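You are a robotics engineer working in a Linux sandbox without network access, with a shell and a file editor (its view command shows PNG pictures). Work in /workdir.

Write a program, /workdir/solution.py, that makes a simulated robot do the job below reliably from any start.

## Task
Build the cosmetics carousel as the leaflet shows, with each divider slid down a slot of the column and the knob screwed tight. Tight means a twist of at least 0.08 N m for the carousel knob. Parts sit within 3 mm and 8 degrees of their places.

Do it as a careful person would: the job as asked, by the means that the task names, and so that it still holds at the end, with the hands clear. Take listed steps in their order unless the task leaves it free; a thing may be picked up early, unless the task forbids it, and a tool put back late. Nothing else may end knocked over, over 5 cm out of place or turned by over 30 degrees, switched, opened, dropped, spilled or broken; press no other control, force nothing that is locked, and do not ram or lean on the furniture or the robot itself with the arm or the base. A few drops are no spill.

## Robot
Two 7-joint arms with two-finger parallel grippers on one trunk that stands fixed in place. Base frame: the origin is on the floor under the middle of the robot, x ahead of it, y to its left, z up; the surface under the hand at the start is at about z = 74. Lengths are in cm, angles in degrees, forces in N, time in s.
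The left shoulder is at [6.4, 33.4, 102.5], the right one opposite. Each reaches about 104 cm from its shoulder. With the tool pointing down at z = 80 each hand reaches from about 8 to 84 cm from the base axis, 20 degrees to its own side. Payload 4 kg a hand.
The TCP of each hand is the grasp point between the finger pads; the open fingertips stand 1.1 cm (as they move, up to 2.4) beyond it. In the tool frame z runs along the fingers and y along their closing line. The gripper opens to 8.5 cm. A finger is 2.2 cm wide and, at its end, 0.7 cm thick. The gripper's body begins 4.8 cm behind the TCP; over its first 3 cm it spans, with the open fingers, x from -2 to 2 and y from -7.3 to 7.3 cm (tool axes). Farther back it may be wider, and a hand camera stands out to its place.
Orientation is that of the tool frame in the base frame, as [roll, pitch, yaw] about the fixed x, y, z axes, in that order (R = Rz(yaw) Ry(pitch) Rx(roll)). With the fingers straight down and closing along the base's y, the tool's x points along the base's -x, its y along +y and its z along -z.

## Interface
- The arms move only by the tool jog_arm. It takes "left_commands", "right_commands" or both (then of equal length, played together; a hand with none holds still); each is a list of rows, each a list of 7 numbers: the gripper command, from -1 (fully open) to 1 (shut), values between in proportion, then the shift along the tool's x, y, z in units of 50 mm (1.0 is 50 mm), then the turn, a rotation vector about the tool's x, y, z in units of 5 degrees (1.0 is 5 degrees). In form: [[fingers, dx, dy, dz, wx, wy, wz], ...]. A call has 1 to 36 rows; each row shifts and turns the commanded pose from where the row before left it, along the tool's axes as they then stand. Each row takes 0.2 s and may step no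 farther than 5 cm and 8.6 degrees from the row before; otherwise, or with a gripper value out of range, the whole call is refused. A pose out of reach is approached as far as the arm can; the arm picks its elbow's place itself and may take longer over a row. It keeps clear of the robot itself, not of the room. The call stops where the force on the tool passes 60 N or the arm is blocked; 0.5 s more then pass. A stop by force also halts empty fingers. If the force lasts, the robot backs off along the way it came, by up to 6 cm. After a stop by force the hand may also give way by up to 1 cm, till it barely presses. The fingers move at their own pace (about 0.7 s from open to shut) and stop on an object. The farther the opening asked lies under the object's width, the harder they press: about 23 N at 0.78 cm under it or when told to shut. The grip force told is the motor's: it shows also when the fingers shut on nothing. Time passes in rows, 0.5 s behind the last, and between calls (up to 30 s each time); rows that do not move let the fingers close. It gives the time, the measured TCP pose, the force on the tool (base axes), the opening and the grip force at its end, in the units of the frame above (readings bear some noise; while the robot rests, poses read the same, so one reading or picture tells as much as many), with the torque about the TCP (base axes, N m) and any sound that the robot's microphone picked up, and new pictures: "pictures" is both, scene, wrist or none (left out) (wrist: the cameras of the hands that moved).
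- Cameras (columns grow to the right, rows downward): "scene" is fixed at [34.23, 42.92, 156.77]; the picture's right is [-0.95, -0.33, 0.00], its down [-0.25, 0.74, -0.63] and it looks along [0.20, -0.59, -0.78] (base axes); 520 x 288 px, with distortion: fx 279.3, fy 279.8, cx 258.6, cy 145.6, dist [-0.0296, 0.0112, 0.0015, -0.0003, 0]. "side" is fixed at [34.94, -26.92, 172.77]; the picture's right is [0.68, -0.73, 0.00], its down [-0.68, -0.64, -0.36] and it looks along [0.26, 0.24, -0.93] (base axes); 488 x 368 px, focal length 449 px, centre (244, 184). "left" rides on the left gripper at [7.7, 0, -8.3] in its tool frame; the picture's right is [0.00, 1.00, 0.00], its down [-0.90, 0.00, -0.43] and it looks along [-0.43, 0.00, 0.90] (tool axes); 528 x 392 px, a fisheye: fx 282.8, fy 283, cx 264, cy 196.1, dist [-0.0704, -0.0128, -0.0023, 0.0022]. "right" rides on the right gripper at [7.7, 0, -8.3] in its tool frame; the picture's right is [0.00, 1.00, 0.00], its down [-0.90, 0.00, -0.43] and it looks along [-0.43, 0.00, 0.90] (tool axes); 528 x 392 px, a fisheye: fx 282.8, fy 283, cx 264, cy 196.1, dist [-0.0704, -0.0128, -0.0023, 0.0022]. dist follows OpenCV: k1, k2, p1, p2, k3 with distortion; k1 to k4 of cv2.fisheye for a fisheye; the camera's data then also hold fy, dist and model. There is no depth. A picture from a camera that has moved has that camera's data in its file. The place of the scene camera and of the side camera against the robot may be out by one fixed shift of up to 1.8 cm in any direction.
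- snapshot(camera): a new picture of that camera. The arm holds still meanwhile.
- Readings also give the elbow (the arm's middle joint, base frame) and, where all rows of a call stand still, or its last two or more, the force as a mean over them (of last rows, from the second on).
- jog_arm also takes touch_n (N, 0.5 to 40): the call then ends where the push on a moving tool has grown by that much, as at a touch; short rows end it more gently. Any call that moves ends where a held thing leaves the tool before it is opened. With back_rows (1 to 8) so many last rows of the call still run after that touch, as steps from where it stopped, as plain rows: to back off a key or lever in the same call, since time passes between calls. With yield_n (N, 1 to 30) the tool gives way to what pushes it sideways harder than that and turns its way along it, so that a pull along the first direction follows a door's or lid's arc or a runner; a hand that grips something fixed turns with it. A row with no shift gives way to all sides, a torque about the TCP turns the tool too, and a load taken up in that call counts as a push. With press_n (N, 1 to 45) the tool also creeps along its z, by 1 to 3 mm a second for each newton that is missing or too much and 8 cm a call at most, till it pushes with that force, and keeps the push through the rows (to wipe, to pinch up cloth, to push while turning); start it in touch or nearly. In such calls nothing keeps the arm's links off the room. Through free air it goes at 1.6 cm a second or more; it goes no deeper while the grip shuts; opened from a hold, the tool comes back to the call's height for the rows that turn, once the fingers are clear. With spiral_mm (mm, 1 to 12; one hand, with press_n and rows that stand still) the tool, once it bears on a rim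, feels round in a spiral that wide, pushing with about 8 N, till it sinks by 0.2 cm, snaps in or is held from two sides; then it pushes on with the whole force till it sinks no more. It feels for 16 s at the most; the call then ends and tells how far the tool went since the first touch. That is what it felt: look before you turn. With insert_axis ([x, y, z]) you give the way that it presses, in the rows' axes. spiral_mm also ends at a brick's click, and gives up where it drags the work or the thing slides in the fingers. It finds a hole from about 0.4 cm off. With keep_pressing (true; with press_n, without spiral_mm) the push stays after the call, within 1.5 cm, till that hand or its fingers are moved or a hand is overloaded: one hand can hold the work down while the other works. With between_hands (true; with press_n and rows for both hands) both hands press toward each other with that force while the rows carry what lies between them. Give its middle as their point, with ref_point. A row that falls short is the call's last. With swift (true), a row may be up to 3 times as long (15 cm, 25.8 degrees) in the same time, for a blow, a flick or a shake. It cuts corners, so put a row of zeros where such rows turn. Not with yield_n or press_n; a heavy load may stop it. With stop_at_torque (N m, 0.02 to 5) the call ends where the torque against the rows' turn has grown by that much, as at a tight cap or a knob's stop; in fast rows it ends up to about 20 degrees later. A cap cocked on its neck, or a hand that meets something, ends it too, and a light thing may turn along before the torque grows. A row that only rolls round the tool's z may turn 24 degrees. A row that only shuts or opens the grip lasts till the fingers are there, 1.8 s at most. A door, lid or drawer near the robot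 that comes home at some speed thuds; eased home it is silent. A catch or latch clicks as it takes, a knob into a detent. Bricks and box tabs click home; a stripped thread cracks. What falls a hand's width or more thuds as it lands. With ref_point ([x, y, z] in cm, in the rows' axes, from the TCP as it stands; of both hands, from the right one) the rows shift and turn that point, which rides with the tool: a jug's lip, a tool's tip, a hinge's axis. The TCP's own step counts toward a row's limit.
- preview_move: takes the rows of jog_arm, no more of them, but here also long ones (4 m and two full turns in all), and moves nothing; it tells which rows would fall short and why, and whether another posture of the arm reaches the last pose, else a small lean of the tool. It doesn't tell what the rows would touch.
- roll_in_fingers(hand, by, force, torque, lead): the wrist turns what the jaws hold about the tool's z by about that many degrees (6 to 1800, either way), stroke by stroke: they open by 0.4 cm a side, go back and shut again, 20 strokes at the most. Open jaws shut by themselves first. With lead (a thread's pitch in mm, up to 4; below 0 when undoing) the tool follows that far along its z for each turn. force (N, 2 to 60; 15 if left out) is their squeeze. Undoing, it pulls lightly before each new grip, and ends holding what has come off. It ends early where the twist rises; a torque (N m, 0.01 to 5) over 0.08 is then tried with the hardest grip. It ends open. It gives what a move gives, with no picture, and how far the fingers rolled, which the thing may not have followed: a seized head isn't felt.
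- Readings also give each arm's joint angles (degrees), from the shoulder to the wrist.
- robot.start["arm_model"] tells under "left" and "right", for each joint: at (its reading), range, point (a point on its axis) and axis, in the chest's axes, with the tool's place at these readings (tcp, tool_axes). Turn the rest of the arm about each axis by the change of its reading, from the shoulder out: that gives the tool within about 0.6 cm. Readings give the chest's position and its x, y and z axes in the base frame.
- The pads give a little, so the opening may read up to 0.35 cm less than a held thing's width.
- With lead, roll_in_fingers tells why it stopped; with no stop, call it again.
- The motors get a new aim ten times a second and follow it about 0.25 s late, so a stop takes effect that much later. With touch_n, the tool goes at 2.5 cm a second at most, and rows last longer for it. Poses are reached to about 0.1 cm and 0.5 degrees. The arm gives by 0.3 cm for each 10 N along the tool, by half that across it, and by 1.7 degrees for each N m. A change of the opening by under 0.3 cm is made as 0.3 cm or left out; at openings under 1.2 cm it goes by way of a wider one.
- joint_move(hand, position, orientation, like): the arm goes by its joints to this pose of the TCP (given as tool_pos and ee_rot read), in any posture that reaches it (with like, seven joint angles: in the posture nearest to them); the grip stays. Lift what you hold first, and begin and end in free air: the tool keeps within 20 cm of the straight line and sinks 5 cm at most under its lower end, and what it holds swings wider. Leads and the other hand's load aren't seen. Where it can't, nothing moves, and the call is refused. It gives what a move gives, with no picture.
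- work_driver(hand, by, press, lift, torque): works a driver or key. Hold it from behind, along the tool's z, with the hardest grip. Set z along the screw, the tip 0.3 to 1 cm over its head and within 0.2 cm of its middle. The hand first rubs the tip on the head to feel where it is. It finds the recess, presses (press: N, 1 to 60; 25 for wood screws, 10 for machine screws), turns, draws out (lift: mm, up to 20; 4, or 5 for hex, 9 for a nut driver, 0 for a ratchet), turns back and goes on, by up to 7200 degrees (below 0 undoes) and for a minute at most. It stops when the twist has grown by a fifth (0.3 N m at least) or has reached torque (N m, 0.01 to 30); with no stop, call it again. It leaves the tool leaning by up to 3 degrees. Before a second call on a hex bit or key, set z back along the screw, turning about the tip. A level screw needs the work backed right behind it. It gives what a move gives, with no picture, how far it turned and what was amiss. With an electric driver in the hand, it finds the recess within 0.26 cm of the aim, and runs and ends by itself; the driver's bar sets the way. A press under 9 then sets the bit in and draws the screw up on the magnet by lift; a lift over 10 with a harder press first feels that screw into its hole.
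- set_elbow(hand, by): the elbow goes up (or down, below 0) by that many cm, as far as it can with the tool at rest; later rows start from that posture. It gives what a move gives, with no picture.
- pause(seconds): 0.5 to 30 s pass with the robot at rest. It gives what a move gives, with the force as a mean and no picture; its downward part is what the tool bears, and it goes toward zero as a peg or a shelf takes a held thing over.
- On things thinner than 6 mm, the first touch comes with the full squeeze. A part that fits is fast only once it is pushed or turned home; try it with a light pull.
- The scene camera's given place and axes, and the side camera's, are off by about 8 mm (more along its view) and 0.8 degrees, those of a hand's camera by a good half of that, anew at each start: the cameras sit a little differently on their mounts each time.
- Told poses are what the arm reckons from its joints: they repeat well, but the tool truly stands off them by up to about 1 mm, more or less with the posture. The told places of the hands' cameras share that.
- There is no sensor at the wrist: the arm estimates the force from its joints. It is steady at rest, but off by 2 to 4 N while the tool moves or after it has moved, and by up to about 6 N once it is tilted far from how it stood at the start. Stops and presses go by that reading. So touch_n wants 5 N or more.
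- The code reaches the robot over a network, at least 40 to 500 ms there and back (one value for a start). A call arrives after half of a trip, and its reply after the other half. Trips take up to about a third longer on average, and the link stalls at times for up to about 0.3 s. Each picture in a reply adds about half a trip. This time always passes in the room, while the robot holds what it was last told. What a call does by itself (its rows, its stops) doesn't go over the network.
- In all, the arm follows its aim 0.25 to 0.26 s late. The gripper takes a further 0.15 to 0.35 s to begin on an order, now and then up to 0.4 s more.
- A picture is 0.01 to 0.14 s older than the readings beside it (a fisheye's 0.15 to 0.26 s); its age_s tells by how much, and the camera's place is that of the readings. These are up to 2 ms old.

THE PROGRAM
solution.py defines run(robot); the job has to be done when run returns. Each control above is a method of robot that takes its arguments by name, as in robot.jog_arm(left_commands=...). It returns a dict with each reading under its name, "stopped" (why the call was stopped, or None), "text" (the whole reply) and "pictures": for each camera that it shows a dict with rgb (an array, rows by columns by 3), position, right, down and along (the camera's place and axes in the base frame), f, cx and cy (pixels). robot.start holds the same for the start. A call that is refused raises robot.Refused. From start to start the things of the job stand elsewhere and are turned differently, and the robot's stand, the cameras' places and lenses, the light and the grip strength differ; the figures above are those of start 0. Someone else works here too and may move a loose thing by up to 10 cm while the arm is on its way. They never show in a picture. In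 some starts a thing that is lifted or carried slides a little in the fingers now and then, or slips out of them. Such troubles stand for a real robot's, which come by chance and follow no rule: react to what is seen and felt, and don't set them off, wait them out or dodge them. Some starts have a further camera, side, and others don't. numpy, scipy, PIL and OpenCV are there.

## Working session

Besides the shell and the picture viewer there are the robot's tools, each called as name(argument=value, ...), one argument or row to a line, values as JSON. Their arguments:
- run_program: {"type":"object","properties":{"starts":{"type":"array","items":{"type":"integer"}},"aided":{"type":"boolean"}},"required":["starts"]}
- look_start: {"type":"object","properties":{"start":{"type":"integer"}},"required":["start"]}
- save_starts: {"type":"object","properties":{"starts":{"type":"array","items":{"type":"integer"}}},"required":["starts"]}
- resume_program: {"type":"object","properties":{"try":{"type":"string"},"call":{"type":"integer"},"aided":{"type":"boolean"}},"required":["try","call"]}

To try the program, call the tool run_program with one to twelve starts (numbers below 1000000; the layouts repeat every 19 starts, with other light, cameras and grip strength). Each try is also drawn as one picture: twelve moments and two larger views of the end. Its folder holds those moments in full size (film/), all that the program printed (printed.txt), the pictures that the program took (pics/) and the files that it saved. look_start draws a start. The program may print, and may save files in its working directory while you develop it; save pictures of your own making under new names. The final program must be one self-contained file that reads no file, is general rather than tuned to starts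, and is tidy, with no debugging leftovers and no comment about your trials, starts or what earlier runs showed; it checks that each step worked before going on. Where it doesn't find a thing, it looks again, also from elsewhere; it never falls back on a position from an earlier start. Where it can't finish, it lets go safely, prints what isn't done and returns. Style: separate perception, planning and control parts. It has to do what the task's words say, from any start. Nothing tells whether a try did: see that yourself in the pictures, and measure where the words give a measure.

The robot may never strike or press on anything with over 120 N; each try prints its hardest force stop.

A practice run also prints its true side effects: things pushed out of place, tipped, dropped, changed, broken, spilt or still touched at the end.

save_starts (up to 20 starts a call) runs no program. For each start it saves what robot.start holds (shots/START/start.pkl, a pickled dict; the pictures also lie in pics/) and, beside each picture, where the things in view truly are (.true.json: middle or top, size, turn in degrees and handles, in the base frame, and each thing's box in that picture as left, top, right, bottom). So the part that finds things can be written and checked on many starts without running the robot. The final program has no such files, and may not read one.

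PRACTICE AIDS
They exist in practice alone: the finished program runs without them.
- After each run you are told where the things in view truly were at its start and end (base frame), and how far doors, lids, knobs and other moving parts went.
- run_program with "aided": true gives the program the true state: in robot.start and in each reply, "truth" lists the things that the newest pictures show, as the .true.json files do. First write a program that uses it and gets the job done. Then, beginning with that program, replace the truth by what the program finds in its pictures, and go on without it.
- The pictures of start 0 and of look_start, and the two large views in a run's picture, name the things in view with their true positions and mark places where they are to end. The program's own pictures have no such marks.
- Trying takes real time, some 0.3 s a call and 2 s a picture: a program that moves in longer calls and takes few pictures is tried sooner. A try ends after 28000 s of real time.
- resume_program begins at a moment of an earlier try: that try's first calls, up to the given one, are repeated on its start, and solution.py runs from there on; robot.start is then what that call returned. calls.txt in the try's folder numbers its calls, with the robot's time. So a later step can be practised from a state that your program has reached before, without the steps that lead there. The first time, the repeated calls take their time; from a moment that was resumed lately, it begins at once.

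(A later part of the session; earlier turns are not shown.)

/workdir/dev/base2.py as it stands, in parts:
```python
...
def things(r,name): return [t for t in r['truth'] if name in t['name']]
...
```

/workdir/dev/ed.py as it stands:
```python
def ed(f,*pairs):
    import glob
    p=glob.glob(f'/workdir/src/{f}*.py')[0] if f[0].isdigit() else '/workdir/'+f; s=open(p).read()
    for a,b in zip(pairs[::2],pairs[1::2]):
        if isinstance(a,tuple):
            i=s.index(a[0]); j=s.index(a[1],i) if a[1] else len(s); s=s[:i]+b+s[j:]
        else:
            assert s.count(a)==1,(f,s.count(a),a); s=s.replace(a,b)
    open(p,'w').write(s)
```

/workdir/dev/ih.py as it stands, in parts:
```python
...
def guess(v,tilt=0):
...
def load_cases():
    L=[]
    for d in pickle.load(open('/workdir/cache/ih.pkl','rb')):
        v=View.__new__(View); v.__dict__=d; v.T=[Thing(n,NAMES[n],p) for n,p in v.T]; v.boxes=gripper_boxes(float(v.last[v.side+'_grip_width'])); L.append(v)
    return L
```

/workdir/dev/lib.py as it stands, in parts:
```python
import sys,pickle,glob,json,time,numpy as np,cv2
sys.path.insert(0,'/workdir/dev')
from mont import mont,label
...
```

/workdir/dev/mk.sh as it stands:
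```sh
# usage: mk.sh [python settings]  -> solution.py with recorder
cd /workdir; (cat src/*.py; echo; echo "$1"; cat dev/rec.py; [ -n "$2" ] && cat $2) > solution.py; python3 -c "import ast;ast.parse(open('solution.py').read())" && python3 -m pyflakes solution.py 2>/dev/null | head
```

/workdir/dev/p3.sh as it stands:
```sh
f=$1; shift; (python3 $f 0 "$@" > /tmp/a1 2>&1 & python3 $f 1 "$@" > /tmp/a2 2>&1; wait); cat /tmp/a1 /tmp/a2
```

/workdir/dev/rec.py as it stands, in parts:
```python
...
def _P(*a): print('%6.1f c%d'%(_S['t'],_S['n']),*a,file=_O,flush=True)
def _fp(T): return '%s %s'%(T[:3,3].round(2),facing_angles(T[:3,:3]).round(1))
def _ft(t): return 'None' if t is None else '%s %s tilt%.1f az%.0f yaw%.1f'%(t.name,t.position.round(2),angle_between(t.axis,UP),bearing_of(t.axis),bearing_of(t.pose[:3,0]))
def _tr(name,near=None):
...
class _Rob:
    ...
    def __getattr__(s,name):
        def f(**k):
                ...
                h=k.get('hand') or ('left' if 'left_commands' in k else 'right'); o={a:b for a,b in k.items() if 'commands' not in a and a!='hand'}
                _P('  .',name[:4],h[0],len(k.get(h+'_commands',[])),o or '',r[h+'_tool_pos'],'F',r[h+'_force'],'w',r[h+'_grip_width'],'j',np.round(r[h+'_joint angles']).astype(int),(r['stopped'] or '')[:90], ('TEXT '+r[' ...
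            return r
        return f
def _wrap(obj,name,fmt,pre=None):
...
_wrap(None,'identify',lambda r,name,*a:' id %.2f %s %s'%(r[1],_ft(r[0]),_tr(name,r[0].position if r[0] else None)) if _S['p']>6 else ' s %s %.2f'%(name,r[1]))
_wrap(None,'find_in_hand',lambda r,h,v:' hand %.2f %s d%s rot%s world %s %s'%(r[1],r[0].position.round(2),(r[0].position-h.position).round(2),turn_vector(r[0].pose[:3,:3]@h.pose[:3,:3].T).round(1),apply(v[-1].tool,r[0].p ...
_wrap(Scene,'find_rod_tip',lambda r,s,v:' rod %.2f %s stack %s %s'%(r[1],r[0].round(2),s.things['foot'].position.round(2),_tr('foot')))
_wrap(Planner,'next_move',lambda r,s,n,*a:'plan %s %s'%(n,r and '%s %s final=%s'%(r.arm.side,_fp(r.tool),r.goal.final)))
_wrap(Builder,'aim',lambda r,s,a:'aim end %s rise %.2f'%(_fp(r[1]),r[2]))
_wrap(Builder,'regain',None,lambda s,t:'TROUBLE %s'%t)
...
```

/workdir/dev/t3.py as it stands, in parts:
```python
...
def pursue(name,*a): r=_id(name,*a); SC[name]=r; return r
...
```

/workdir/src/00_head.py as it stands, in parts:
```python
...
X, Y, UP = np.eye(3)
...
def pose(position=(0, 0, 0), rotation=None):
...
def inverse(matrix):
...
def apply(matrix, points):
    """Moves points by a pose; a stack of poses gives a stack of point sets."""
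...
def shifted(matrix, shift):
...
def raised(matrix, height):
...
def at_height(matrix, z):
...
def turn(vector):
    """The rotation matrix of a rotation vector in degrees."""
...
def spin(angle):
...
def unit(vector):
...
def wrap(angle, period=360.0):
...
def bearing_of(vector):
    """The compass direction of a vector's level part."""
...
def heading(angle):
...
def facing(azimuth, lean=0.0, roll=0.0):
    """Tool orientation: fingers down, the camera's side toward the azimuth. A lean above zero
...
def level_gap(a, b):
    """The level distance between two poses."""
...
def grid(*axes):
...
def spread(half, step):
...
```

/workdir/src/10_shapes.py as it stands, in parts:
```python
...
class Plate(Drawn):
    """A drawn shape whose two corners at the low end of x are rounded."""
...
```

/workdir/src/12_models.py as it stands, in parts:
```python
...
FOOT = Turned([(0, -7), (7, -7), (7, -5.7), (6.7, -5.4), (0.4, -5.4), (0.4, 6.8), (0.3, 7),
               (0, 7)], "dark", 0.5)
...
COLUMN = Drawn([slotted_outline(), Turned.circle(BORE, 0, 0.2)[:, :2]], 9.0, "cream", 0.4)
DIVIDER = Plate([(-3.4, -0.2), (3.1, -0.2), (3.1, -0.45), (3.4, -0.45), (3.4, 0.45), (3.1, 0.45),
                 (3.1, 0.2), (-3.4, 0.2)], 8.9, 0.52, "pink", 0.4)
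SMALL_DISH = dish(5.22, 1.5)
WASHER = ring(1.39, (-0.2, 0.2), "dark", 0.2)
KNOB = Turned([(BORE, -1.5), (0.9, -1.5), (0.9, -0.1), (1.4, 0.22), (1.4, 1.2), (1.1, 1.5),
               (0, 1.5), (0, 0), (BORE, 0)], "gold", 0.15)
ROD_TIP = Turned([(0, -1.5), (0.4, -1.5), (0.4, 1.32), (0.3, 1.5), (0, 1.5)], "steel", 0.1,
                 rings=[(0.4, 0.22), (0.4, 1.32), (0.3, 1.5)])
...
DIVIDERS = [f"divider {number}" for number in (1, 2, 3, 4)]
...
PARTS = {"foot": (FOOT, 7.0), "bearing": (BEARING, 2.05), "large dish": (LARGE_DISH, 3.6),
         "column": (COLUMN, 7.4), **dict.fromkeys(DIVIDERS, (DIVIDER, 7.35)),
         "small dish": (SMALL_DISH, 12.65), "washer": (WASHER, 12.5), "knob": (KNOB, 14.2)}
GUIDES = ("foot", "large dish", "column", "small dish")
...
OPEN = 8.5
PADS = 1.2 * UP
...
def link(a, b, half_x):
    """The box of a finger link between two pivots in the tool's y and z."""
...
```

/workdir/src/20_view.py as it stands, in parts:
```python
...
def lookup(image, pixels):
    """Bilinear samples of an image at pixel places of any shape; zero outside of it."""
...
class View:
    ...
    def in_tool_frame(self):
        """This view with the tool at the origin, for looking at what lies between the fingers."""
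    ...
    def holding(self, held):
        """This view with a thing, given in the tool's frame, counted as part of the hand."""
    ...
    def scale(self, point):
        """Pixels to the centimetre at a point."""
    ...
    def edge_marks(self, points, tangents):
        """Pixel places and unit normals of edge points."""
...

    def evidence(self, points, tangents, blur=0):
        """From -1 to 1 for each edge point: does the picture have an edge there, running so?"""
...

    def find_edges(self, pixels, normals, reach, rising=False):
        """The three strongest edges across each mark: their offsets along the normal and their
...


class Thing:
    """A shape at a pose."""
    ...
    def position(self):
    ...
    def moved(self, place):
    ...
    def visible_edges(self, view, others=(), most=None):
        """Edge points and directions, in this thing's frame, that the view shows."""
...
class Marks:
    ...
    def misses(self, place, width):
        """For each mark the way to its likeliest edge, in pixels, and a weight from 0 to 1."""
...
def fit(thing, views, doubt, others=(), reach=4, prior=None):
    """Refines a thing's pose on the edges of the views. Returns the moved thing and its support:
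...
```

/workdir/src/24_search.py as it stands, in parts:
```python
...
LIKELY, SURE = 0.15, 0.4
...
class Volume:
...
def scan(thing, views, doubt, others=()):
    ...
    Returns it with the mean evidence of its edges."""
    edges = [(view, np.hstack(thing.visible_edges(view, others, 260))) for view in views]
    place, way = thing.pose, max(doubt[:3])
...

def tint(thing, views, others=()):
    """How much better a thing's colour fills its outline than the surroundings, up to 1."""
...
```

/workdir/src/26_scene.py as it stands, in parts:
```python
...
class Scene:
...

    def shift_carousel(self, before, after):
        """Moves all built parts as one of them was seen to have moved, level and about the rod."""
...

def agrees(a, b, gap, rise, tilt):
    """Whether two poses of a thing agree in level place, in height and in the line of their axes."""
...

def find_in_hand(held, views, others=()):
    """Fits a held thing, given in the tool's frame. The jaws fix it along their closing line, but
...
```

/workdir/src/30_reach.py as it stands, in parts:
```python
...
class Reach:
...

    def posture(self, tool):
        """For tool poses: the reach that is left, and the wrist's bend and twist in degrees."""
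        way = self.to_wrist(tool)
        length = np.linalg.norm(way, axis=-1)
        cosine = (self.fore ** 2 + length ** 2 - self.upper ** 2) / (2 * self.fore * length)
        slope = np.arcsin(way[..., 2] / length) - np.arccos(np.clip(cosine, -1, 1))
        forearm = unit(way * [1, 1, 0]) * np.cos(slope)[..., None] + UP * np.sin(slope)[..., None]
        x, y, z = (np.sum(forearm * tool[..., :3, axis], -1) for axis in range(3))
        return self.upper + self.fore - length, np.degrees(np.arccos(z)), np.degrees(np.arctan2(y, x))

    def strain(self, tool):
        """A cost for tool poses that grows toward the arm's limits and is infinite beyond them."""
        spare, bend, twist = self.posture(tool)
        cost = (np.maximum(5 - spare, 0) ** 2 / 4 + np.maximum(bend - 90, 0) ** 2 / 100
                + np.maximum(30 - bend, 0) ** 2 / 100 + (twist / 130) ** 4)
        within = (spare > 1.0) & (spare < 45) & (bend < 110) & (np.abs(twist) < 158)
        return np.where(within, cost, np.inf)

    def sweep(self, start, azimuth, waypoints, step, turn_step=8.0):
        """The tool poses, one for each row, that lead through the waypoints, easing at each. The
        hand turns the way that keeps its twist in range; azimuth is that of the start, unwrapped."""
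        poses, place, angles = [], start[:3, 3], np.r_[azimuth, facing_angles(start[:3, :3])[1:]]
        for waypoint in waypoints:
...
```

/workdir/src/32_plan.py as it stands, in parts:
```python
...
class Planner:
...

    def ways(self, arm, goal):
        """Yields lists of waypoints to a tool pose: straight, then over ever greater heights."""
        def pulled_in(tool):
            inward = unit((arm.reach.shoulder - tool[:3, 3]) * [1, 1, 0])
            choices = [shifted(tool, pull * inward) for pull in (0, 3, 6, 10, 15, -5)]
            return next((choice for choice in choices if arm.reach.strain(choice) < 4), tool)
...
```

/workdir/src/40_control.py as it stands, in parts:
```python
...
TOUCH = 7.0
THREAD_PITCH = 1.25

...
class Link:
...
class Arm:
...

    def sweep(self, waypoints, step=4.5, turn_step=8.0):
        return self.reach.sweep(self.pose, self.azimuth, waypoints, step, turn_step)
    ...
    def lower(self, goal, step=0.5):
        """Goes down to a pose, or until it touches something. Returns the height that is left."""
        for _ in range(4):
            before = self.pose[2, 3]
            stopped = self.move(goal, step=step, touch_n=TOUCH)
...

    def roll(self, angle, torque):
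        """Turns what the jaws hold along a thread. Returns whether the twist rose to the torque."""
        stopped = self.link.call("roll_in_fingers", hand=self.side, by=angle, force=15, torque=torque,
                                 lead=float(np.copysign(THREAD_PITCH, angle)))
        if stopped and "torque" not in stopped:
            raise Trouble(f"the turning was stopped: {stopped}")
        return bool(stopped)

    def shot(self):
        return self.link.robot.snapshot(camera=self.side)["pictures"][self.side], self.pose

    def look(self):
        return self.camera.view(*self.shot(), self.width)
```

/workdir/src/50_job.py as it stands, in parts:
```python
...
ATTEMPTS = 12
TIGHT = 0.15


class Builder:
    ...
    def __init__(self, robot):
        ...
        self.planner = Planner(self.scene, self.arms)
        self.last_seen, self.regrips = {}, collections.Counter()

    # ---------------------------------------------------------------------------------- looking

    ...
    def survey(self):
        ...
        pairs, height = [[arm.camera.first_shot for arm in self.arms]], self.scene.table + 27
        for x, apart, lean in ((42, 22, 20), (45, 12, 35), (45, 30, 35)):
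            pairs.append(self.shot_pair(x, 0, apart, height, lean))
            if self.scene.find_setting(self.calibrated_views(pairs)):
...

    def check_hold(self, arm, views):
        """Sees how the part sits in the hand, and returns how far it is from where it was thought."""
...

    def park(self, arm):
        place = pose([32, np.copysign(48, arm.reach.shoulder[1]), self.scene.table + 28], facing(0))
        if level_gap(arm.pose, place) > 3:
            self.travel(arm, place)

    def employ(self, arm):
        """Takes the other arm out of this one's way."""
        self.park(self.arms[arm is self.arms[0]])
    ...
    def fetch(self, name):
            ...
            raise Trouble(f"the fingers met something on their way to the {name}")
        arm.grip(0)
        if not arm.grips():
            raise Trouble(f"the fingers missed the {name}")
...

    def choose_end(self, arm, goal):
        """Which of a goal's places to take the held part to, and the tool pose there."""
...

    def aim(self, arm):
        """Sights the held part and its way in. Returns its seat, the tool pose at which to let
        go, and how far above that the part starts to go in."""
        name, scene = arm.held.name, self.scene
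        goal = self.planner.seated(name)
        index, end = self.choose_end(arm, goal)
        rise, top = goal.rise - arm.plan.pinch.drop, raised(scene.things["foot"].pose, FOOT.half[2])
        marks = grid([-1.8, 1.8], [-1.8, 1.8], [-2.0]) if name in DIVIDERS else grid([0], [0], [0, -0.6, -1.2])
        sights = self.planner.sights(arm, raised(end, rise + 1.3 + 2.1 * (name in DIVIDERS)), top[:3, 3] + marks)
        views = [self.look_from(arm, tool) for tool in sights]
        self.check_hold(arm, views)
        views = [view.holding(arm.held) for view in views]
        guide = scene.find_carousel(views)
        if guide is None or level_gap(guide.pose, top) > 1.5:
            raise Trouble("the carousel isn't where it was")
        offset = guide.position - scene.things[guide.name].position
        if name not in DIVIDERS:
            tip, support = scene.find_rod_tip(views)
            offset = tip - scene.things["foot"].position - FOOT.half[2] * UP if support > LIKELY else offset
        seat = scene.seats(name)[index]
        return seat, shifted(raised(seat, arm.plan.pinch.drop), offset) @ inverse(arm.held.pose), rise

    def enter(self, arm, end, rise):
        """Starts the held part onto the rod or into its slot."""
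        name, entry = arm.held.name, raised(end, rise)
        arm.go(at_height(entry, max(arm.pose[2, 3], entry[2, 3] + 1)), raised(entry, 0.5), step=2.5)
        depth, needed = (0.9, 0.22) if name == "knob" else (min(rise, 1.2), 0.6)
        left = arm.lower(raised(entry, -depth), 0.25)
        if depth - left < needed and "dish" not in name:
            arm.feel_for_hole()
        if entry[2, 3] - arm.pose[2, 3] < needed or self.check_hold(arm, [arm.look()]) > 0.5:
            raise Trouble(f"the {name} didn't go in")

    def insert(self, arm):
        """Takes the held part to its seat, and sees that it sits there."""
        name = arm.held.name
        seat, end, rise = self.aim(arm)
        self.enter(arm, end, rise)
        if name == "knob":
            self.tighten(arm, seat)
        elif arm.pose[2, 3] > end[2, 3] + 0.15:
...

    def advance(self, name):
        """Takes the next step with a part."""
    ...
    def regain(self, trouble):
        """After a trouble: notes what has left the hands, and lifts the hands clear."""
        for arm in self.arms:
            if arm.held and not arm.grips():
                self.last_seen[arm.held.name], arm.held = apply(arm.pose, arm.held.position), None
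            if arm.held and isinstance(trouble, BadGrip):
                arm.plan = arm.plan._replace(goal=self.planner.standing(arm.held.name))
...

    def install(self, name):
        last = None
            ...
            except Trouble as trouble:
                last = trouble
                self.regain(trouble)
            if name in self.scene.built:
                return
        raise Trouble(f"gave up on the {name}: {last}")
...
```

```bash
cd /workdir; cp -r src cache/src_010; cat > /tmp/e.py <<'E'
import sys; sys.path.insert(0,'/workdir/dev')
from ed import ed
ed('12',('DIVIDER = Plate','SMALL_DISH = '),'''DIVIDER = Plate([(-3.4, -0.2), (3.05, -0.2), (3.05, -0.45), (3.38, -0.45), (3.38, 0.45), (3.05, 0.45),
                 (3.05, 0.2), (-3.4, 0.2)], 8.8, 0.56, "pink", 0.4)
''','(DIVIDER, 7.35)','(DIVIDER, 7.3)','(KNOB, 14.2)','(KNOB, 14.25)')
ed('26',('    def shift_carousel','def agrees'),'''    def on_rod(self, thing):
        """Whether a part stands upright round the rod."""
        return "foot" in self.built and agrees(thing.pose, self.things["foot"].pose, 0.5, 10, 15)

    def shows(self, name, place, views):
        """Whether the views show a part at a place."""
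        thing, score = identify(name, PARTS[name][0], [place], views, self.others(name))
        return score > LIKELY and agrees(thing.pose, place, 0.4, 0.3, 6)

    def move_carousel(self, motion):
        for name in self.built:
            self.things[name] = self.things[name].moved(motion @ self.things[name].pose)

    def find_rod(self, views):
        """Corrects the carousel's place by the tip of its rod. Returns whether that was seen."""
        tip = Thing("rod", ROD_TIP, raised(self.things["foot"].pose, FOOT.half[2] - ROD_TIP.half[2]))
        doubt, others = np.array([0.2, 0.2, 0.015, 0.1, 0.1, 0.1]), self.others("foot")
        found, support = fit(scan(tip, views, doubt, others)[0], views, doubt, others, prior=tip.pose)
        if support > 2 * LIKELY:
            self.move_carousel(pose((found.position - tip.position) * [1, 1, 0]))
        return support > 2 * LIKELY

    def find_body(self, views):
        """Looks round about for the carousel's topmost large part. Returns whether it was seen."""
        guide = self.things[[name for name in self.built if name in GUIDES][-1]]
        reach, others = np.array([15, 15, guide.shape.half[2]]), self.others(*self.built)
        volume = Volume(views, guide.position - reach, guide.position + reach, 0.5, self.scenery)
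        guesses = [place for place in volume.guesses(guide.shape, [volume.low[2]], others, 6) if place[2, 2] > 0.99]
        thing, score = pursue(guide.name, guide.shape, [guide.pose, *guesses], views, others)
        if score > LIKELY:
            self.move_carousel(pose((thing.position - guide.position) * [1, 1, 0]))
        return score > LIKELY

    def find_turn(self, views):
        """Corrects how far the column, with the dividers in it, has turned about the rod."""
        middle = pose(self.things["foot"].position)
        parts = [self.things[name] for name in self.built if not self.things[name].shape.round]
        for half, step, blur in ((44, 2, 2), (3, 0.5, 0)) if parts else ():
            motions = middle @ np.array([pose(rotation=spin(a)) for a in spread(half, step)]) @ inverse(middle)
            score = -1e-3 * np.abs(spread(half, step))
            for view, name in itertools.product(views, (part.name for part in parts)):
                points, tangents = self.things[name].visible_edges(view, self.others(name))
                score += view.backing(motions @ self.things[name].pose, points, tangents, blur)
            self.move_carousel(motions[score.argmax()])

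    def find_carousel(self, views):
        """Finds the carousel anew. Returns whether it was seen."""
        if not self.find_rod(views):
            if not self.find_body(views):
                return False
            self.find_rod(views)
        self.find_turn(views)
        return True


''',
('def find_in_hand',None),'''def find_in_hand(held, views, others):
    """Fits a held thing, given in the tool's frame. The jaws fix it along their closing line, but
    it may have slid or swung between them. Returns it with its support."""
    others = [other.moved(inverse(views[-1].tool) @ other.pose) for other in others]
    views = [view.in_tool_frame() for view in views]
    slides, rough = grid(spread(1.2, 0.15), [0], np.arange(-0.9, 3.4, 0.15)), []
    for angle in spread(30, 3):
        swung = held.moved(pose(PADS, turn(angle * Y)) @ pose(-PADS) @ held.pose)
        places = shifted(np.tile(swung.pose, (len(slides), 1, 1)), slides)
        points, tangents = swung.moved(raised(swung.pose, 1)).visible_edges(views[-1], others, 400)
        score = sum(view.backing(places, points, tangents, 2) for view in views)
        rough.append((score.max() / (len(points) + 30), places[score.argmax()]))
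    best, support = fit(held, views, [0.02, 0.02, 0.02, 0.3, 0.3, 0.3], others)
    for place in [held.pose] + [place for _, place in sorted(rough, key=lambda entry: -entry[0])[:4]]:
        other = held.moved(place)
        for reach in (5, 3):
            other, backing = fit(other, views, [0.3, 0.04, 0.3, 0.7, 3.0, 0.7], others, reach)
        if backing > support + 0.04:
            best, support = other, backing
    return best, support


''')
ed('20',('    def evidence','    def find_edges'),'''    def backing(self, places, points, tangents, blur):
        """For each of a stack of poses: the sum, over a shape's edge points, of how well the
        picture has an edge there that runs that way, from -1 to 1."""
        pixels, normals = self.edge_marks(apply(places, points), tangents @ places[:, :3, :3].transpose(0, 2, 1))
        grain, x, y = lookup(self.grain(blur), pixels), normals[..., 0], normals[..., 1]
        return (grain[..., 0] * (x * x - y * y) + grain[..., 1] * 2 * x * y).sum(1)

''')
ed('24',('    edges = [(view, np.hstack','def tint'),'''    edges = [(view, *thing.visible_edges(view, others, 260)) for view in views]
    place, way = thing.pose, max(doubt[:3])
    for size in (1.0, 0.6, 0.35, 0.2):
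        steps = JITTER * doubt * size
        places = np.tile(place, (len(steps), 1, 1))
        places[:, :3, 3] += steps[:, :3]
        places[:, :3, :3] = Rotation.from_rotvec(steps[:, 3:], degrees=True).as_matrix() @ place[:3, :3]
        score = np.zeros(len(steps))
        for view, points, tangents in edges:
            blur = 2 ** int(np.clip(np.round(np.log2(0.45 * size * way * view.scale(thing.position))), 0, 3))
            score += view.backing(places, points, tangents, blur)
        place = places[score.argmax()]
    return thing.moved(place), score.max() / (sum(len(points) for _, points, _ in edges) + 100)


''')
ed('30',('    def posture','    def sweep'),'''    def posture(self, tool):
        """For tool poses: the reach that is left, and in degrees the upper arm's lean from upright
        and the wrist's bend and twist."""
        way = self.to_wrist(tool)
        length = np.linalg.norm(way, axis=-1)
        rise = np.arcsin(way[..., 2] / length)
        upper, fore = (np.arccos(np.clip((a * a + length ** 2 - b * b) / (2 * a * length), -1, 1))
                       for a, b in ((self.upper, self.fore), (self.fore, self.upper)))
        forearm = unit(way * [1, 1, 0]) * np.cos(rise - fore)[..., None] + UP * np.sin(rise - fore)[..., None]
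        x, y, z = (np.sum(forearm * tool[..., :3, axis], -1) for axis in range(3))
        angles = np.degrees([np.pi / 2 - rise - upper, np.arccos(z), np.arctan2(y, x)])
        return self.upper + self.fore - length, *angles

    def strain(self, tool):
        """A cost for tool poses that grows toward the arm's limits and is infinite beyond them."""
        spare, lean, bend, twist = self.posture(tool)
        cost = (np.maximum(5 - spare, 0) ** 2 / 4 + np.maximum(14 - lean, 0) ** 2 / 30 + (twist / 130) ** 4
                + np.maximum(bend - 90, 0) ** 2 / 100 + np.maximum(30 - bend, 0) ** 2 / 100)
        within = (spare > 1.0) & (spare < 45) & (lean > 0) & (bend < 110) & (np.abs(twist) < 158)
        return np.where(within, cost, np.inf)

''')
ed('32','    def ways(self','''    def way_out(self, arm, least):
        """The lowest tool pose straight over the present one at which the hand and its load are free."""
        tools = [raised(arm.pose, rise) for rise in np.arange(least, 17, 0.5)]
        return next((tool for tool in tools if self.room(tool, arm.width, arm.held) > 0.8), tools[-1])

    def rest(self, arm):
        """A tool pose to the arm's own side that leaves the table to the other arm."""
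        side = np.sign(arm.reach.shoulder[1])
        tools = [pose([x, side * y, self.scene.table + z], facing(0))
                 for x, y, z in ((44, 50, 27), (36, 62, 27), (46, 48, 36), (46, 38, 27))]
        return max(tools, key=lambda tool: min(self.room(tool, OPEN), 2.5))

    def ways(self''','for pull in (0, 3, 6, 10, 15, -5)','for pull in (0, 3, 6, 10, 15, -5, -10)')
ed('40',('    def roll(self','    def shot'),'''    def roll(self, angle, torque):
        """Turns what the jaws hold along a thread. Returns whether the twist rose to the torque."""
        stopped = self.link.call("roll_in_fingers", hand=self.side, by=angle, force=15, torque=torque,
                                 lead=float(np.copysign(THREAD_PITCH, angle)))
        return "torque" in (stopped or "")

    def unscrew(self):
        """Undoes the nut between the jaws until they hold it free of its thread."""
        for _ in range(5):
            self.roll(-900, 3 * TIGHT)
            if self.grips():
                return
        raise Trouble("the knob doesn't come off its thread")

    def raise_elbow(self):
        with contextlib.suppress(Trouble):
            self.link.call("set_elbow", hand=self.side, by=15)

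    def wound_up(self):
        """Whether the joints have strayed far from the posture that the plans reckon with."""
        joints = self.reading("joint angles")
        return joints[1] < 0 or max(abs(joints[2]), abs(joints[4])) > 110

    def unwind(self, tool):
        angles = Rotation.from_matrix(tool[:3, :3]).as_euler("xyz", degrees=True)
        self.link.call("joint_move", hand=self.side, position=tool[:3, 3].tolist(), orientation=angles.tolist(),
                       like=[0, 25, 0, 80, 0, 75, 0])

''','THREAD_PITCH = 1.25','TIGHT = 0.15\nTHREAD_PITCH = 1.25')
ed('50','TIGHT = 0.15\n','',
'self.last_seen, self.regrips = {}, collections.Counter()','self.last_seen, self.regrips, self.misses = {}, collections.Counter(), collections.Counter()',
'''        for x, apart, lean in ((42, 22, 20), (45, 12, 35), (45, 30, 35)):
''','''        for arm in self.arms:
            arm.raise_elbow()
        for x, apart, lean in ((47, 14, 20), (54, 12, 30), (58, 30, 30)):
''',
('    def check_hold','    # ------'),'''    def check_hold(self, arm, views, others=()):
        """Sees how the part sits in the hand, and returns its pose in the room."""
        held, support = find_in_hand(arm.held, views, others)
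        if support > LIKELY:
            arm.held = held
        return arm.pose @ arm.held.pose

''',
('    def park','    def employ'),'''    def park(self, arm):
        place = self.planner.rest(arm)
        if level_gap(arm.pose, place) > 3:
            self.travel(arm, place)
            arm.raise_elbow()

''',
('        arm.grip(0)\n','    def choose_end'),'''        hold = shifted(plan.hold, apply(inverse(arm.pose), plan.tool[:3, 3]) * [1, 0, 1])
        arm.grip(0)
        if not arm.grips():
            raise Trouble(f"the fingers missed the {name}")
        if name == "knob" and self.scene.on_rod(self.scene.things[name]):
            arm.unscrew()
        arm.held = self.scene.things.pop(name).moved(hold)
        arm.go(self.planner.way_out(arm, 1.5 if name == "foot" else 3.5), step=1.5)
        return arm

''',
('    def aim','    def advance'),'''    def aim(self, arm):
        """Sights the held part and its way in. Returns its seat, and how far above that it starts
        to go in."""
        name, scene = arm.held.name, self.scene
        goal = self.planner.seated(name)
        index, end = self.choose_end(arm, goal)
        marks = grid([0], [0], [0, -0.6, -1.2])
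        if name in DIVIDERS:
            marks = np.vstack([marks, grid([-1.8, 1.8], [-1.8, 1.8], [-2.0])])
        top = raised(scene.things["foot"].pose, FOOT.half[2])
        over = raised(end, goal.rise - arm.plan.pinch.drop + 1.3 + 2.1 * (name in DIVIDERS))
        views = [self.look_from(arm, tool) for tool in self.planner.sights(arm, over, top[:3, 3] + marks)]
        self.check_hold(arm, views)
        if not scene.find_carousel([view.holding(arm.held) for view in views]):
            views = [self.look_from(arm, shifted(over, (-3, y, 10))) for y in (-8, 8)]
            scene.find_carousel([view.holding(arm.held) for view in views])
            raise Trouble("the carousel isn't to be seen")
        if level_gap(scene.things["foot"].pose, top) > 1.5:
            raise Trouble("the carousel isn't where it was")
        return scene.seats(name)[index], goal.rise

    def enter(self, arm, seat, rise):
        """Starts the held part onto the rod or into its slot. After a miss it aims a little aside."""
        name, entry = arm.held.name, raised(seat, rise)
        aside = 0.12 * min(self.misses[name], 1) * heading(137 * self.misses[name])
        tool = shifted(entry, aside) @ inverse(arm.held.pose)
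        arm.go(at_height(tool, max(arm.pose[2, 3], tool[2, 3] + 1)), raised(tool, 0.5), step=2.5)
        depth, needed = (0.9, 0.22) if name == "knob" else (min(rise, 1.2), 0.6)
        if depth - arm.lower(raised(tool, -depth), 0.25) < needed and "dish" not in name:
            arm.feel_for_hole()
        part = self.check_hold(arm, [arm.look()], self.scene.others())
        return arm.grips() and entry[2, 3] - part[2, 3] > needed and agrees(part, seat, 0.6, rise, 8)

    def slide_home(self, arm, seat):
        """Takes a part that has entered down to its seat. One that keeps sticking is left to slide."""
        way = (arm.pose @ arm.held.pose)[2, 3] - seat[2, 3] - arm.plan.pinch.drop
        return way < 0.15 or arm.lower(raised(arm.pose, -way)) < 1 or self.misses[arm.held.name] > 1

    def insert(self, arm):
        """Takes the held part to its seat, and sees that it sits there."""
        name = arm.held.name
        seat, rise = self.aim(arm)
        if not (self.enter(arm, seat, rise) and (name == "knob" or self.slide_home(arm, seat))):
            self.misses[name] += 1
            raise Trouble(f"the {name} didn't go in")
        fast = name != "knob" or any(arm.roll(900, TIGHT) for _ in range(5))
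        views = self.release(arm, seat)
        if not (self.scene.shows(name, seat, views) or agrees(self.refind(name, views).pose, seat, 0.4, 0.3, 6)):
            raise Trouble(f"the {name} doesn't sit right")
        if not fast:
            raise Trouble("the knob doesn't get tight")
        self.scene.things[name] = self.scene.things[name].moved(seat)
        self.scene.built.append(name)

''',
('            for _ in range(4):\n                if self.planner.room','    def install'),'''            arm.move(self.planner.way_out(arm, 0), step=1.5)
            if isinstance(trouble, OutOfReach) and arm.wound_up():
                arm.move(at_height(arm.pose, max(arm.pose[2, 3], self.scene.table + 28)))
                arm.unwind(pose([48, 0.7 * arm.reach.shoulder[1], self.scene.table + 34], facing(0)))

''',
'''                last = trouble
                self.regain(trouble)
''','''                last = trouble
                with contextlib.suppress(Trouble):
                    self.regain(trouble)
''')
ed('dev/rec.py',"lambda r,h,v:' hand","lambda r,h,v,o=():' hand",
("_wrap(Scene,'find_rod_tip'","_wrap(Planner"),'''_wrap(Scene,'find_rod',lambda r,s,v:' rod %s stack %s %s'%(r,s.things['foot'].position.round(2),_tr('foot')))
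_wrap(Scene,'find_turn',lambda r,s,v:' turn %s %s'%(_ft(s.things['column']),_tr('column')) if 'column' in s.built else '')
''',"'aim end %s rise %.2f'%(_fp(r[1]),r[2])","'aim seat %s rise %.2f'%(r[0][:3,3].round(2),r[1])","'TEXT '+r['text'][:300].replace('\\n',' ')) if 'spiral_mm' in k or name!='jog_arm'","'TEXT '+' '.join(l for l in r['text'].split('\\n') if not l.startswith(('left_','right_','t:','chest')))[:400]) if 'spiral_mm' in k or name!='jog_arm'")
E
python3 /tmp/e.py; grep -n "evidence(" dev/*.py src/*.py | head; cat dev/t3.py; cat dev/p2.sh; sh dev/mk.sh "ATTEMPTS=6;STOP_AFTER='washer'"
```

```text
from sv import *
def err(t,T):
    c=[x for x in T if x.shape is t.shape]
    if not c: return '?'
    x=min(c,key=lambda x:np.linalg.norm(x.position-t.position)); d=t.position-x.position
    tl=angle_between(t.axis,UP); tl=min(tl,180-tl) if t.shape is COLUMN else tl
    y=0 if t.shape.round or x.tilt else wrap(bearing_of(t.pose[:3,0])-bearing_of(x.pose[:3,0]),90 if t.shape is COLUMN else 360)
    if t.shape is LEAFLET: tl-=90
    bad=np.linalg.norm(d)>(1.5 if t.shape is LEAFLET else .6) or abs(tl-x.tilt)>6 or abs(y)>6
    return ('!!' if bad else '')+f'{np.linalg.norm(d):.2f}'+(f' t{tl:.0f}/{x.tilt} y{y:.0f}' if bad or x.tilt else '')
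SC={}; _id=pursue
def pursue(name,*a): r=_id(name,*a); SC[name]=r; return r
import sv; sv.pursue=pursue
if __name__=='__main__':
  os.makedirs('cache',exist_ok=True)
  for n in eval(sys.argv[1]):
    st,cams,views,T=survey_log(n); t0=time.time(); out=[]
    S=Scene(); S.find_setting(views); S.find_parts(PARTS,views)
    for name,(t,sc) in SC.items():
        if not t or '!!' in err(t,T) or (sc<.34 and name!='leaflet'): out.append(f"{name[:3]} {sc:.2f} {err(t,T) if t else '!!none'}")
    print(n,round(time.time()-t0),'footz %.2f'%(S.things['foot'].position[2]-81.9),' | '.join(out),flush=True)
    pickle.dump(({k:t.pose for k,t in S.things.items()},S.scenery[1].__dict__),open(f'cache/{n}.pkl','wb'))
(python3 $1 "range(19,29)" $2 > /tmp/a1 2>&1 & python3 $1 "range(29,38)" $2 > /tmp/a2 2>&1; wait); cat /tmp/a1 /tmp/a2
```

```bash
cd /workdir; cat > dev/t16.py <<'E'
from ih import *
L=load_cases(); part=int(sys.argv[1]); rng=np.random.default_rng(part)
pairs=[(a,b) for a,b in zip(L,L[1:]) if a.case[0]==b.case[0] and b.case[1]==a.case[1]+1 and a.case[2]!='foot' and abs(a.tool[2,3]-b.tool[2,3])<.5 and a.case[0][:3]=='010']
sup=[]; _f=fit
import sv
for a,b in pairs[part::2]:
    k=a.case[2]; T={t.name:t for t in a.T+b.T}
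    if 'foot' not in T: continue
    S=Scene(); f=T['foot'].position
    S.things={t.name+(str(i) if t.name=='divider' else ''):t for i,t in enumerate(b.T) if level_gap(t.pose,T['foot'].pose)<5 and t.position[2]<87 and np.linalg.norm(t.position-apply(b.tool,b.case[3]))>.3}
    S.things={{'large':'large dish','small':'small dish'}.get(n,n):t for n,t in S.things.items()}; S.things['foot']=T['foot']
    for n,t in S.things.items(): t.name=n
    S.built=[n for n in PARTS if n in S.things]+[n for n in S.things if n not in PARTS]
    y0=bearing_of(S.things['column'].pose[:3,0]) if 'column' in S.things else None; f=f.copy()
    S.move_carousel(pose(f*[1,1,0]+np.r_[rng.normal(size=2)*.2,0],spin(rng.normal()*6))@pose(-f*[1,1,0])); g=guess(a); t0=time.time()
    vs=[x.holding(g) for x in(a,b)]; r=S.find_rod(vs); S.find_turn(vs)
    print(f"{a.case[0][-2:]}/{a.case[1]}{k[:3]}",int(r),'%.2f'%np.linalg.norm(S.things['foot'].position-f), '' if y0 is None else 'y%.1f'%wrap(bearing_of(S.things['column'].pose[:3,0])-y0),end=' | ',flush=True)
E
time sh dev/p3.sh dev/t16.py; echo;  sh dev/p3.sh dev/t14.py divider | cut -c1-150 | head -30
```

```text
Traceback (most recent call last):
  File "/workdir/dev/t16.py", line 16, in <module>
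    vs=[x.holding(g) for x in(a,b)]; r=S.find_rod(vs); S.find_turn(vs)
                                       ~~~~~~~~~~^^^^
  File "/workdir/src/26_scene.py", line 141, in find_rod
    found, support = fit(scan(tip, views, doubt, others)[0], views, doubt, others, prior=tip.pose)
                         ~~~~^^^^^^^^^^^^^^^^^^^^^^^^^^^
  File "/workdir/src/24_search.py", line 106, in scan
    edges = [(view, *thing.visible_edges(view, others, 260)) for view in views]
                     ~~~~~~~~~~~~~~~~~~~^^^^^^^^^^^^^^^^^^^
  File "/workdir/src/20_view.py", line 223, in visible_edges
    seen = some[self.in_sight(view, apply(self.pose, points[some]), others)]
                ~~~~~~~~~~~~~^^^^^^^^^^^^^^^^^^^^^^^^^^^^^^^^^^^^^^^^^^^^^^
  File "/workdir/src/20_view.py", line 214, in in_sight
    seen = np.flatnonzero(view.in_frame(view.project(points)) & ~view.behind_hand(points))
                                                                 ~~~~~~~~~~~~~~~~^^^^^^^^
  File "/workdir/src/20_view.py", line 112, in behind_hand
    to_tool, margin = inverse(self.tool), self.margin + extra
                                          ^^^^^^^^^^^
AttributeError: 'View' object has no attribute 'margin'
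Traceback (most recent call last):
  File "/workdir/dev/t16.py", line 16, in <module>
    vs=[x.holding(g) for x in(a,b)]; r=S.find_rod(vs); S.find_turn(vs)
                                       ~~~~~~~~~~^^^^
  File "/workdir/src/26_scene.py", line 141, in find_rod
    found, support = fit(scan(tip, views, doubt, others)[0], views, doubt, others, prior=tip.pose)
                         ~~~~^^^^^^^^^^^^^^^^^^^^^^^^^^^
  File "/workdir/src/24_search.py", line 106, in scan
    edges = [(view, *thing.visible_edges(view, others, 260)) for view in views]
                     ~~~~~~~~~~~~~~~~~~~^^^^^^^^^^^^^^^^^^^
  File "/workdir/src/20_view.py", line 223, in visible_edges
    seen = some[self.in_sight(view, apply(self.pose, points[some]), others)]
                ~~~~~~~~~~~~~^^^^^^^^^^^^^^^^^^^^^^^^^^^^^^^^^^^^^^^^^^^^^^
  File "/workdir/src/20_view.py", line 214, in in_sight
    seen = np.flatnonzero(view.in_frame(view.project(points)) & ~view.behind_hand(points))
                                                                 ~~~~~~~~~~~~~~~~^^^^^^^^
  File "/workdir/src/20_view.py", line 112, in behind_hand
    to_tool, margin = inverse(self.tool), self.margin + extra
                                          ^^^^^^^^^^^
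AttributeError: 'View' object has no attribute 'margin'

Traceback (most recent call last):
  File "/workdir/dev/t14.py", line 10, in <module>
    h,s2=find_in_hand(g.moved(shifted(pose(PADS,turn(an*Y))@pose(-PADS)@g.pose,np.array(sl))),[a,b]); e=np.linalg.norm(apply(h.pose,tip)-apply(ref.pos
         ~~~~~~~~~~~~^^^^^^^^^^^^^^^^^^^^^^^^^^^^^^^^^^^^^^^^^^^^^^^^^^^^^^^^^^^^^^^^^^^^^^^^^^^^^^^
TypeError: find_in_hand() missing 1 required positional argument: 'others'
Traceback (most recent call last):
  File "/workdir/dev/t14.py", line 10, in <module>
    h,s2=find_in_hand(g.moved(shifted(pose(PADS,turn(an*Y))@pose(-PADS)@g.pose,np.array(sl))),[a,b]); e=np.linalg.norm(apply(h.pose,tip)-apply(ref.pos
         ~~~~~~~~~~~~^^^^^^^^^^^^^^^^^^^^^^^^^^^^^^^^^^^^^^^^^^^^^^^^^^^^^^^^^^^^^^^^^^^^^^^^^^^^^^^
TypeError: find_in_hand() missing 1 required positional argument: 'others'
real	0m1.031s
user	0m1.347s
sys	0m0.454s
```

```bash
cd /workdir; sed -i 's/v.__dict__=d;/v.__dict__=d; v.margin=.12;/' dev/ih.py; sed -i 's/,\[a,b\]); e=/,[a,b],()); e=/' dev/t14.py; time sh dev/p3.sh dev/t16.py; echo;  sh dev/p3.sh dev/t14.py divider | cut -c1-150 | head -14
```

```text
19/14bea 1 0.04  | 19/28col 1 0.08  | 20/21lar 1 0.09  | 20/35div 1 0.03 y-0.3 | 20/49div 1 0.12 y0.0 | 20/63sma 1 0.11 y0.1 | 20/77kno 1 0.09 y-0.3 | 21/26lar 1 0.04  | 21/36col 1 0.03  | 21/46div 1 0.04 y-0.2 | 21/54div 1 0.08 y0.0 | 21/58div 1 0.04 y-0.4 | 21/68div 1 0.08 y-0.3 | 21/74div 1 0.09 y-0.4 | 22/14bea 1 0.07  | 22/28col 1 0.09  | 22/45div 1 0.06 y0.1 | 22/51div 1 0.06 y-0.1 | 24/21lar 1 0.03  | 24/35div 1 0.02 y0.0 | 24/41div 1 0.04 y0.4 | 24/46div 1 0.01 y-0.6 | 25/21lar 1 0.02  | 25/35div 1 0.07 y-0.4 | 25/37div 1 0.04 y-0.1 | 25/41div 1 0.09 y0.1 | 25/45div 1 0.07 y0.1 | 28/21lar 1 0.06  | 28/35div 1 0.09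 y-0.0 | 28/39div 1 0.06 y-0.9 | 28/43div 1 0.14 y0.9 | 29/14bea 1 0.04  | 29/30col 1 0.03  | 19/21lar 0 0.18  | 20/14bea 1 0.05  | 20/28col 1 0.06  | 20/42div 1 0.13 y0.3 | 20/56div 1 0.08 y0.1 | 20/70was 1 0.07 y0.2 | 21/19bea 1 0.03  | 21/29lar 1 0.07  | 21/43div 0 0.66 y25.5 | 21/53div 1 0.00 y0.3 | 21/55div 1 0.07 y0.2 | 21/65div 1 0.07 y-0.0 | 21/71div 1 0.06 y0.0 | 21/77div 1 0.07 y-0.1 | 22/21lar 1 0.06  | 22/35div 1 0.05 y0.5 | 22/48div 1 0.05 y-0.1 | 24/14bea 1 0.02  | 24/28col 1 0.03  | 24/38div 1 0.01 y0.1 | 24/44div 0 0.06  | 25/14bea 1 0.04  | 25/28col 1 0.07  | 25/36div 1 0.06 y-0.3 | 25/40div 1 0.08 y0.0 | 25/42div 1 0.08 y-0.4 | 28/14bea 1 0.19  | 28/28col 1 0.10  | 28/38div 1 0.02 y0.7 | 28/40div 1 0.06 y-1.7 | 28/46div 1 0.20 y0.9 | 29/21lar 1 0.01  | 29/32col 1 0.06  | 
20 35 div t0 s0.61 d[0.  0.02 0. ] tip[-0.04 0.01 0.03] a0.0 | 0.04 0.22(0.62) 0.00 0.00 0.6s
20 49 div t0 s0.68 d[-0.05 -0.03 0.09] tip[-0.05 -0.04 0.07] a0.2 | 0.09 0.10 0.00 0.00 0.6s
21 43 div t0 s0.71 d[-0.1  0.  0.05] tip[-0.1  0.01 0.03] a0.3 | 0.14(0.68) 0.00 0.02 0.09 0.6s
21 54 div t2 s0.65 d[ 0.06 0.  -0.06] tip[ 0.15 -0.03 -0.17] a0.7 | 0.20(0.63) 0.10 0.18(0.65) 0.18(0.65) 0.7s
21 58 div t4 s0.65 d[-0.05 -0.04 -0.01] tip[-0.03 -0.05 0.01] a0.3 | 0.05 0.05 0.18(0.63) 0.27(0.63) 0.7s
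21 68 div t3 s0.65 d[-0.03 -0.05 0.11] tip[-0.03 -0.05 0.13] a0.1 | 0.11 0.00 0.00 0.00 0.7s
21 74 div t6 s0.68 d[-0.09 -0.04 0.08] tip[-0.06 -0.07 0.05] a0.5 | 0.11 0.00 0.00 0.00 0.7s
22 35 div t0 s0.58 d[-0.  -0.05 -0.02] tip[ 0.06 -0.03 -0.05] a0.4 | 0.05 0.00 0.00 0.00 0.6s
22 48 div t4 s0.59 d[-0.11 0.02 0.12] tip[-0.1 -0.04 0.13] a0.1 | 0.16(0.55) 0.00 0.13(0.59) 0.00 0.7s
24 35 div t0 s0.68 d[-0.02 -0.03 -0.05] tip[ 0.03 0.01 -0.07] a0.2 | 0.05 0.00 0.00 0.00 0.7s
24 41 div t5 s0.64 d[-0.02 0.01 -0.04] tip[-0.  0.04 -0.04] a0.4 | 0.01 0.44(0.60) 0.00 0.00 0.7s
24 46 div t48 s0.62 d[-0.02 0.01 -0.14] tip[-0.06 0.04 -0.11] a0.5 | 0.11 0.11 0.12 0.02 0.6s
20 42 div t1 s0.63 d[ 0.06 0.07 -0.06] tip[-0.02 0.02 -0. ] a0.6 | 0.03 0.45(0.59) 0.03 0.03 0.5s
20 56 div t0 s0.14 d[-0.2 -0.17 0.37] tip[-0.28 -0.27 0.4 ] a2.1 | 6.60(0.34) 3.21(0.28) 4.00(0.29) 0.27(0.18) 0.6s
real	0m3.863s
user	0m6.671s
sys	0m0.639s
```

```bash
cd /workdir; cat > dev/noroll.py <<'E'
def _noroll(*a): _P('READY TO ROLL'); print('ready to roll'); raise _Stop
Arm.roll=_noroll
E
sh dev/mk.sh "ATTEMPTS=7" dev/noroll.py
```

```text
(no output)
```

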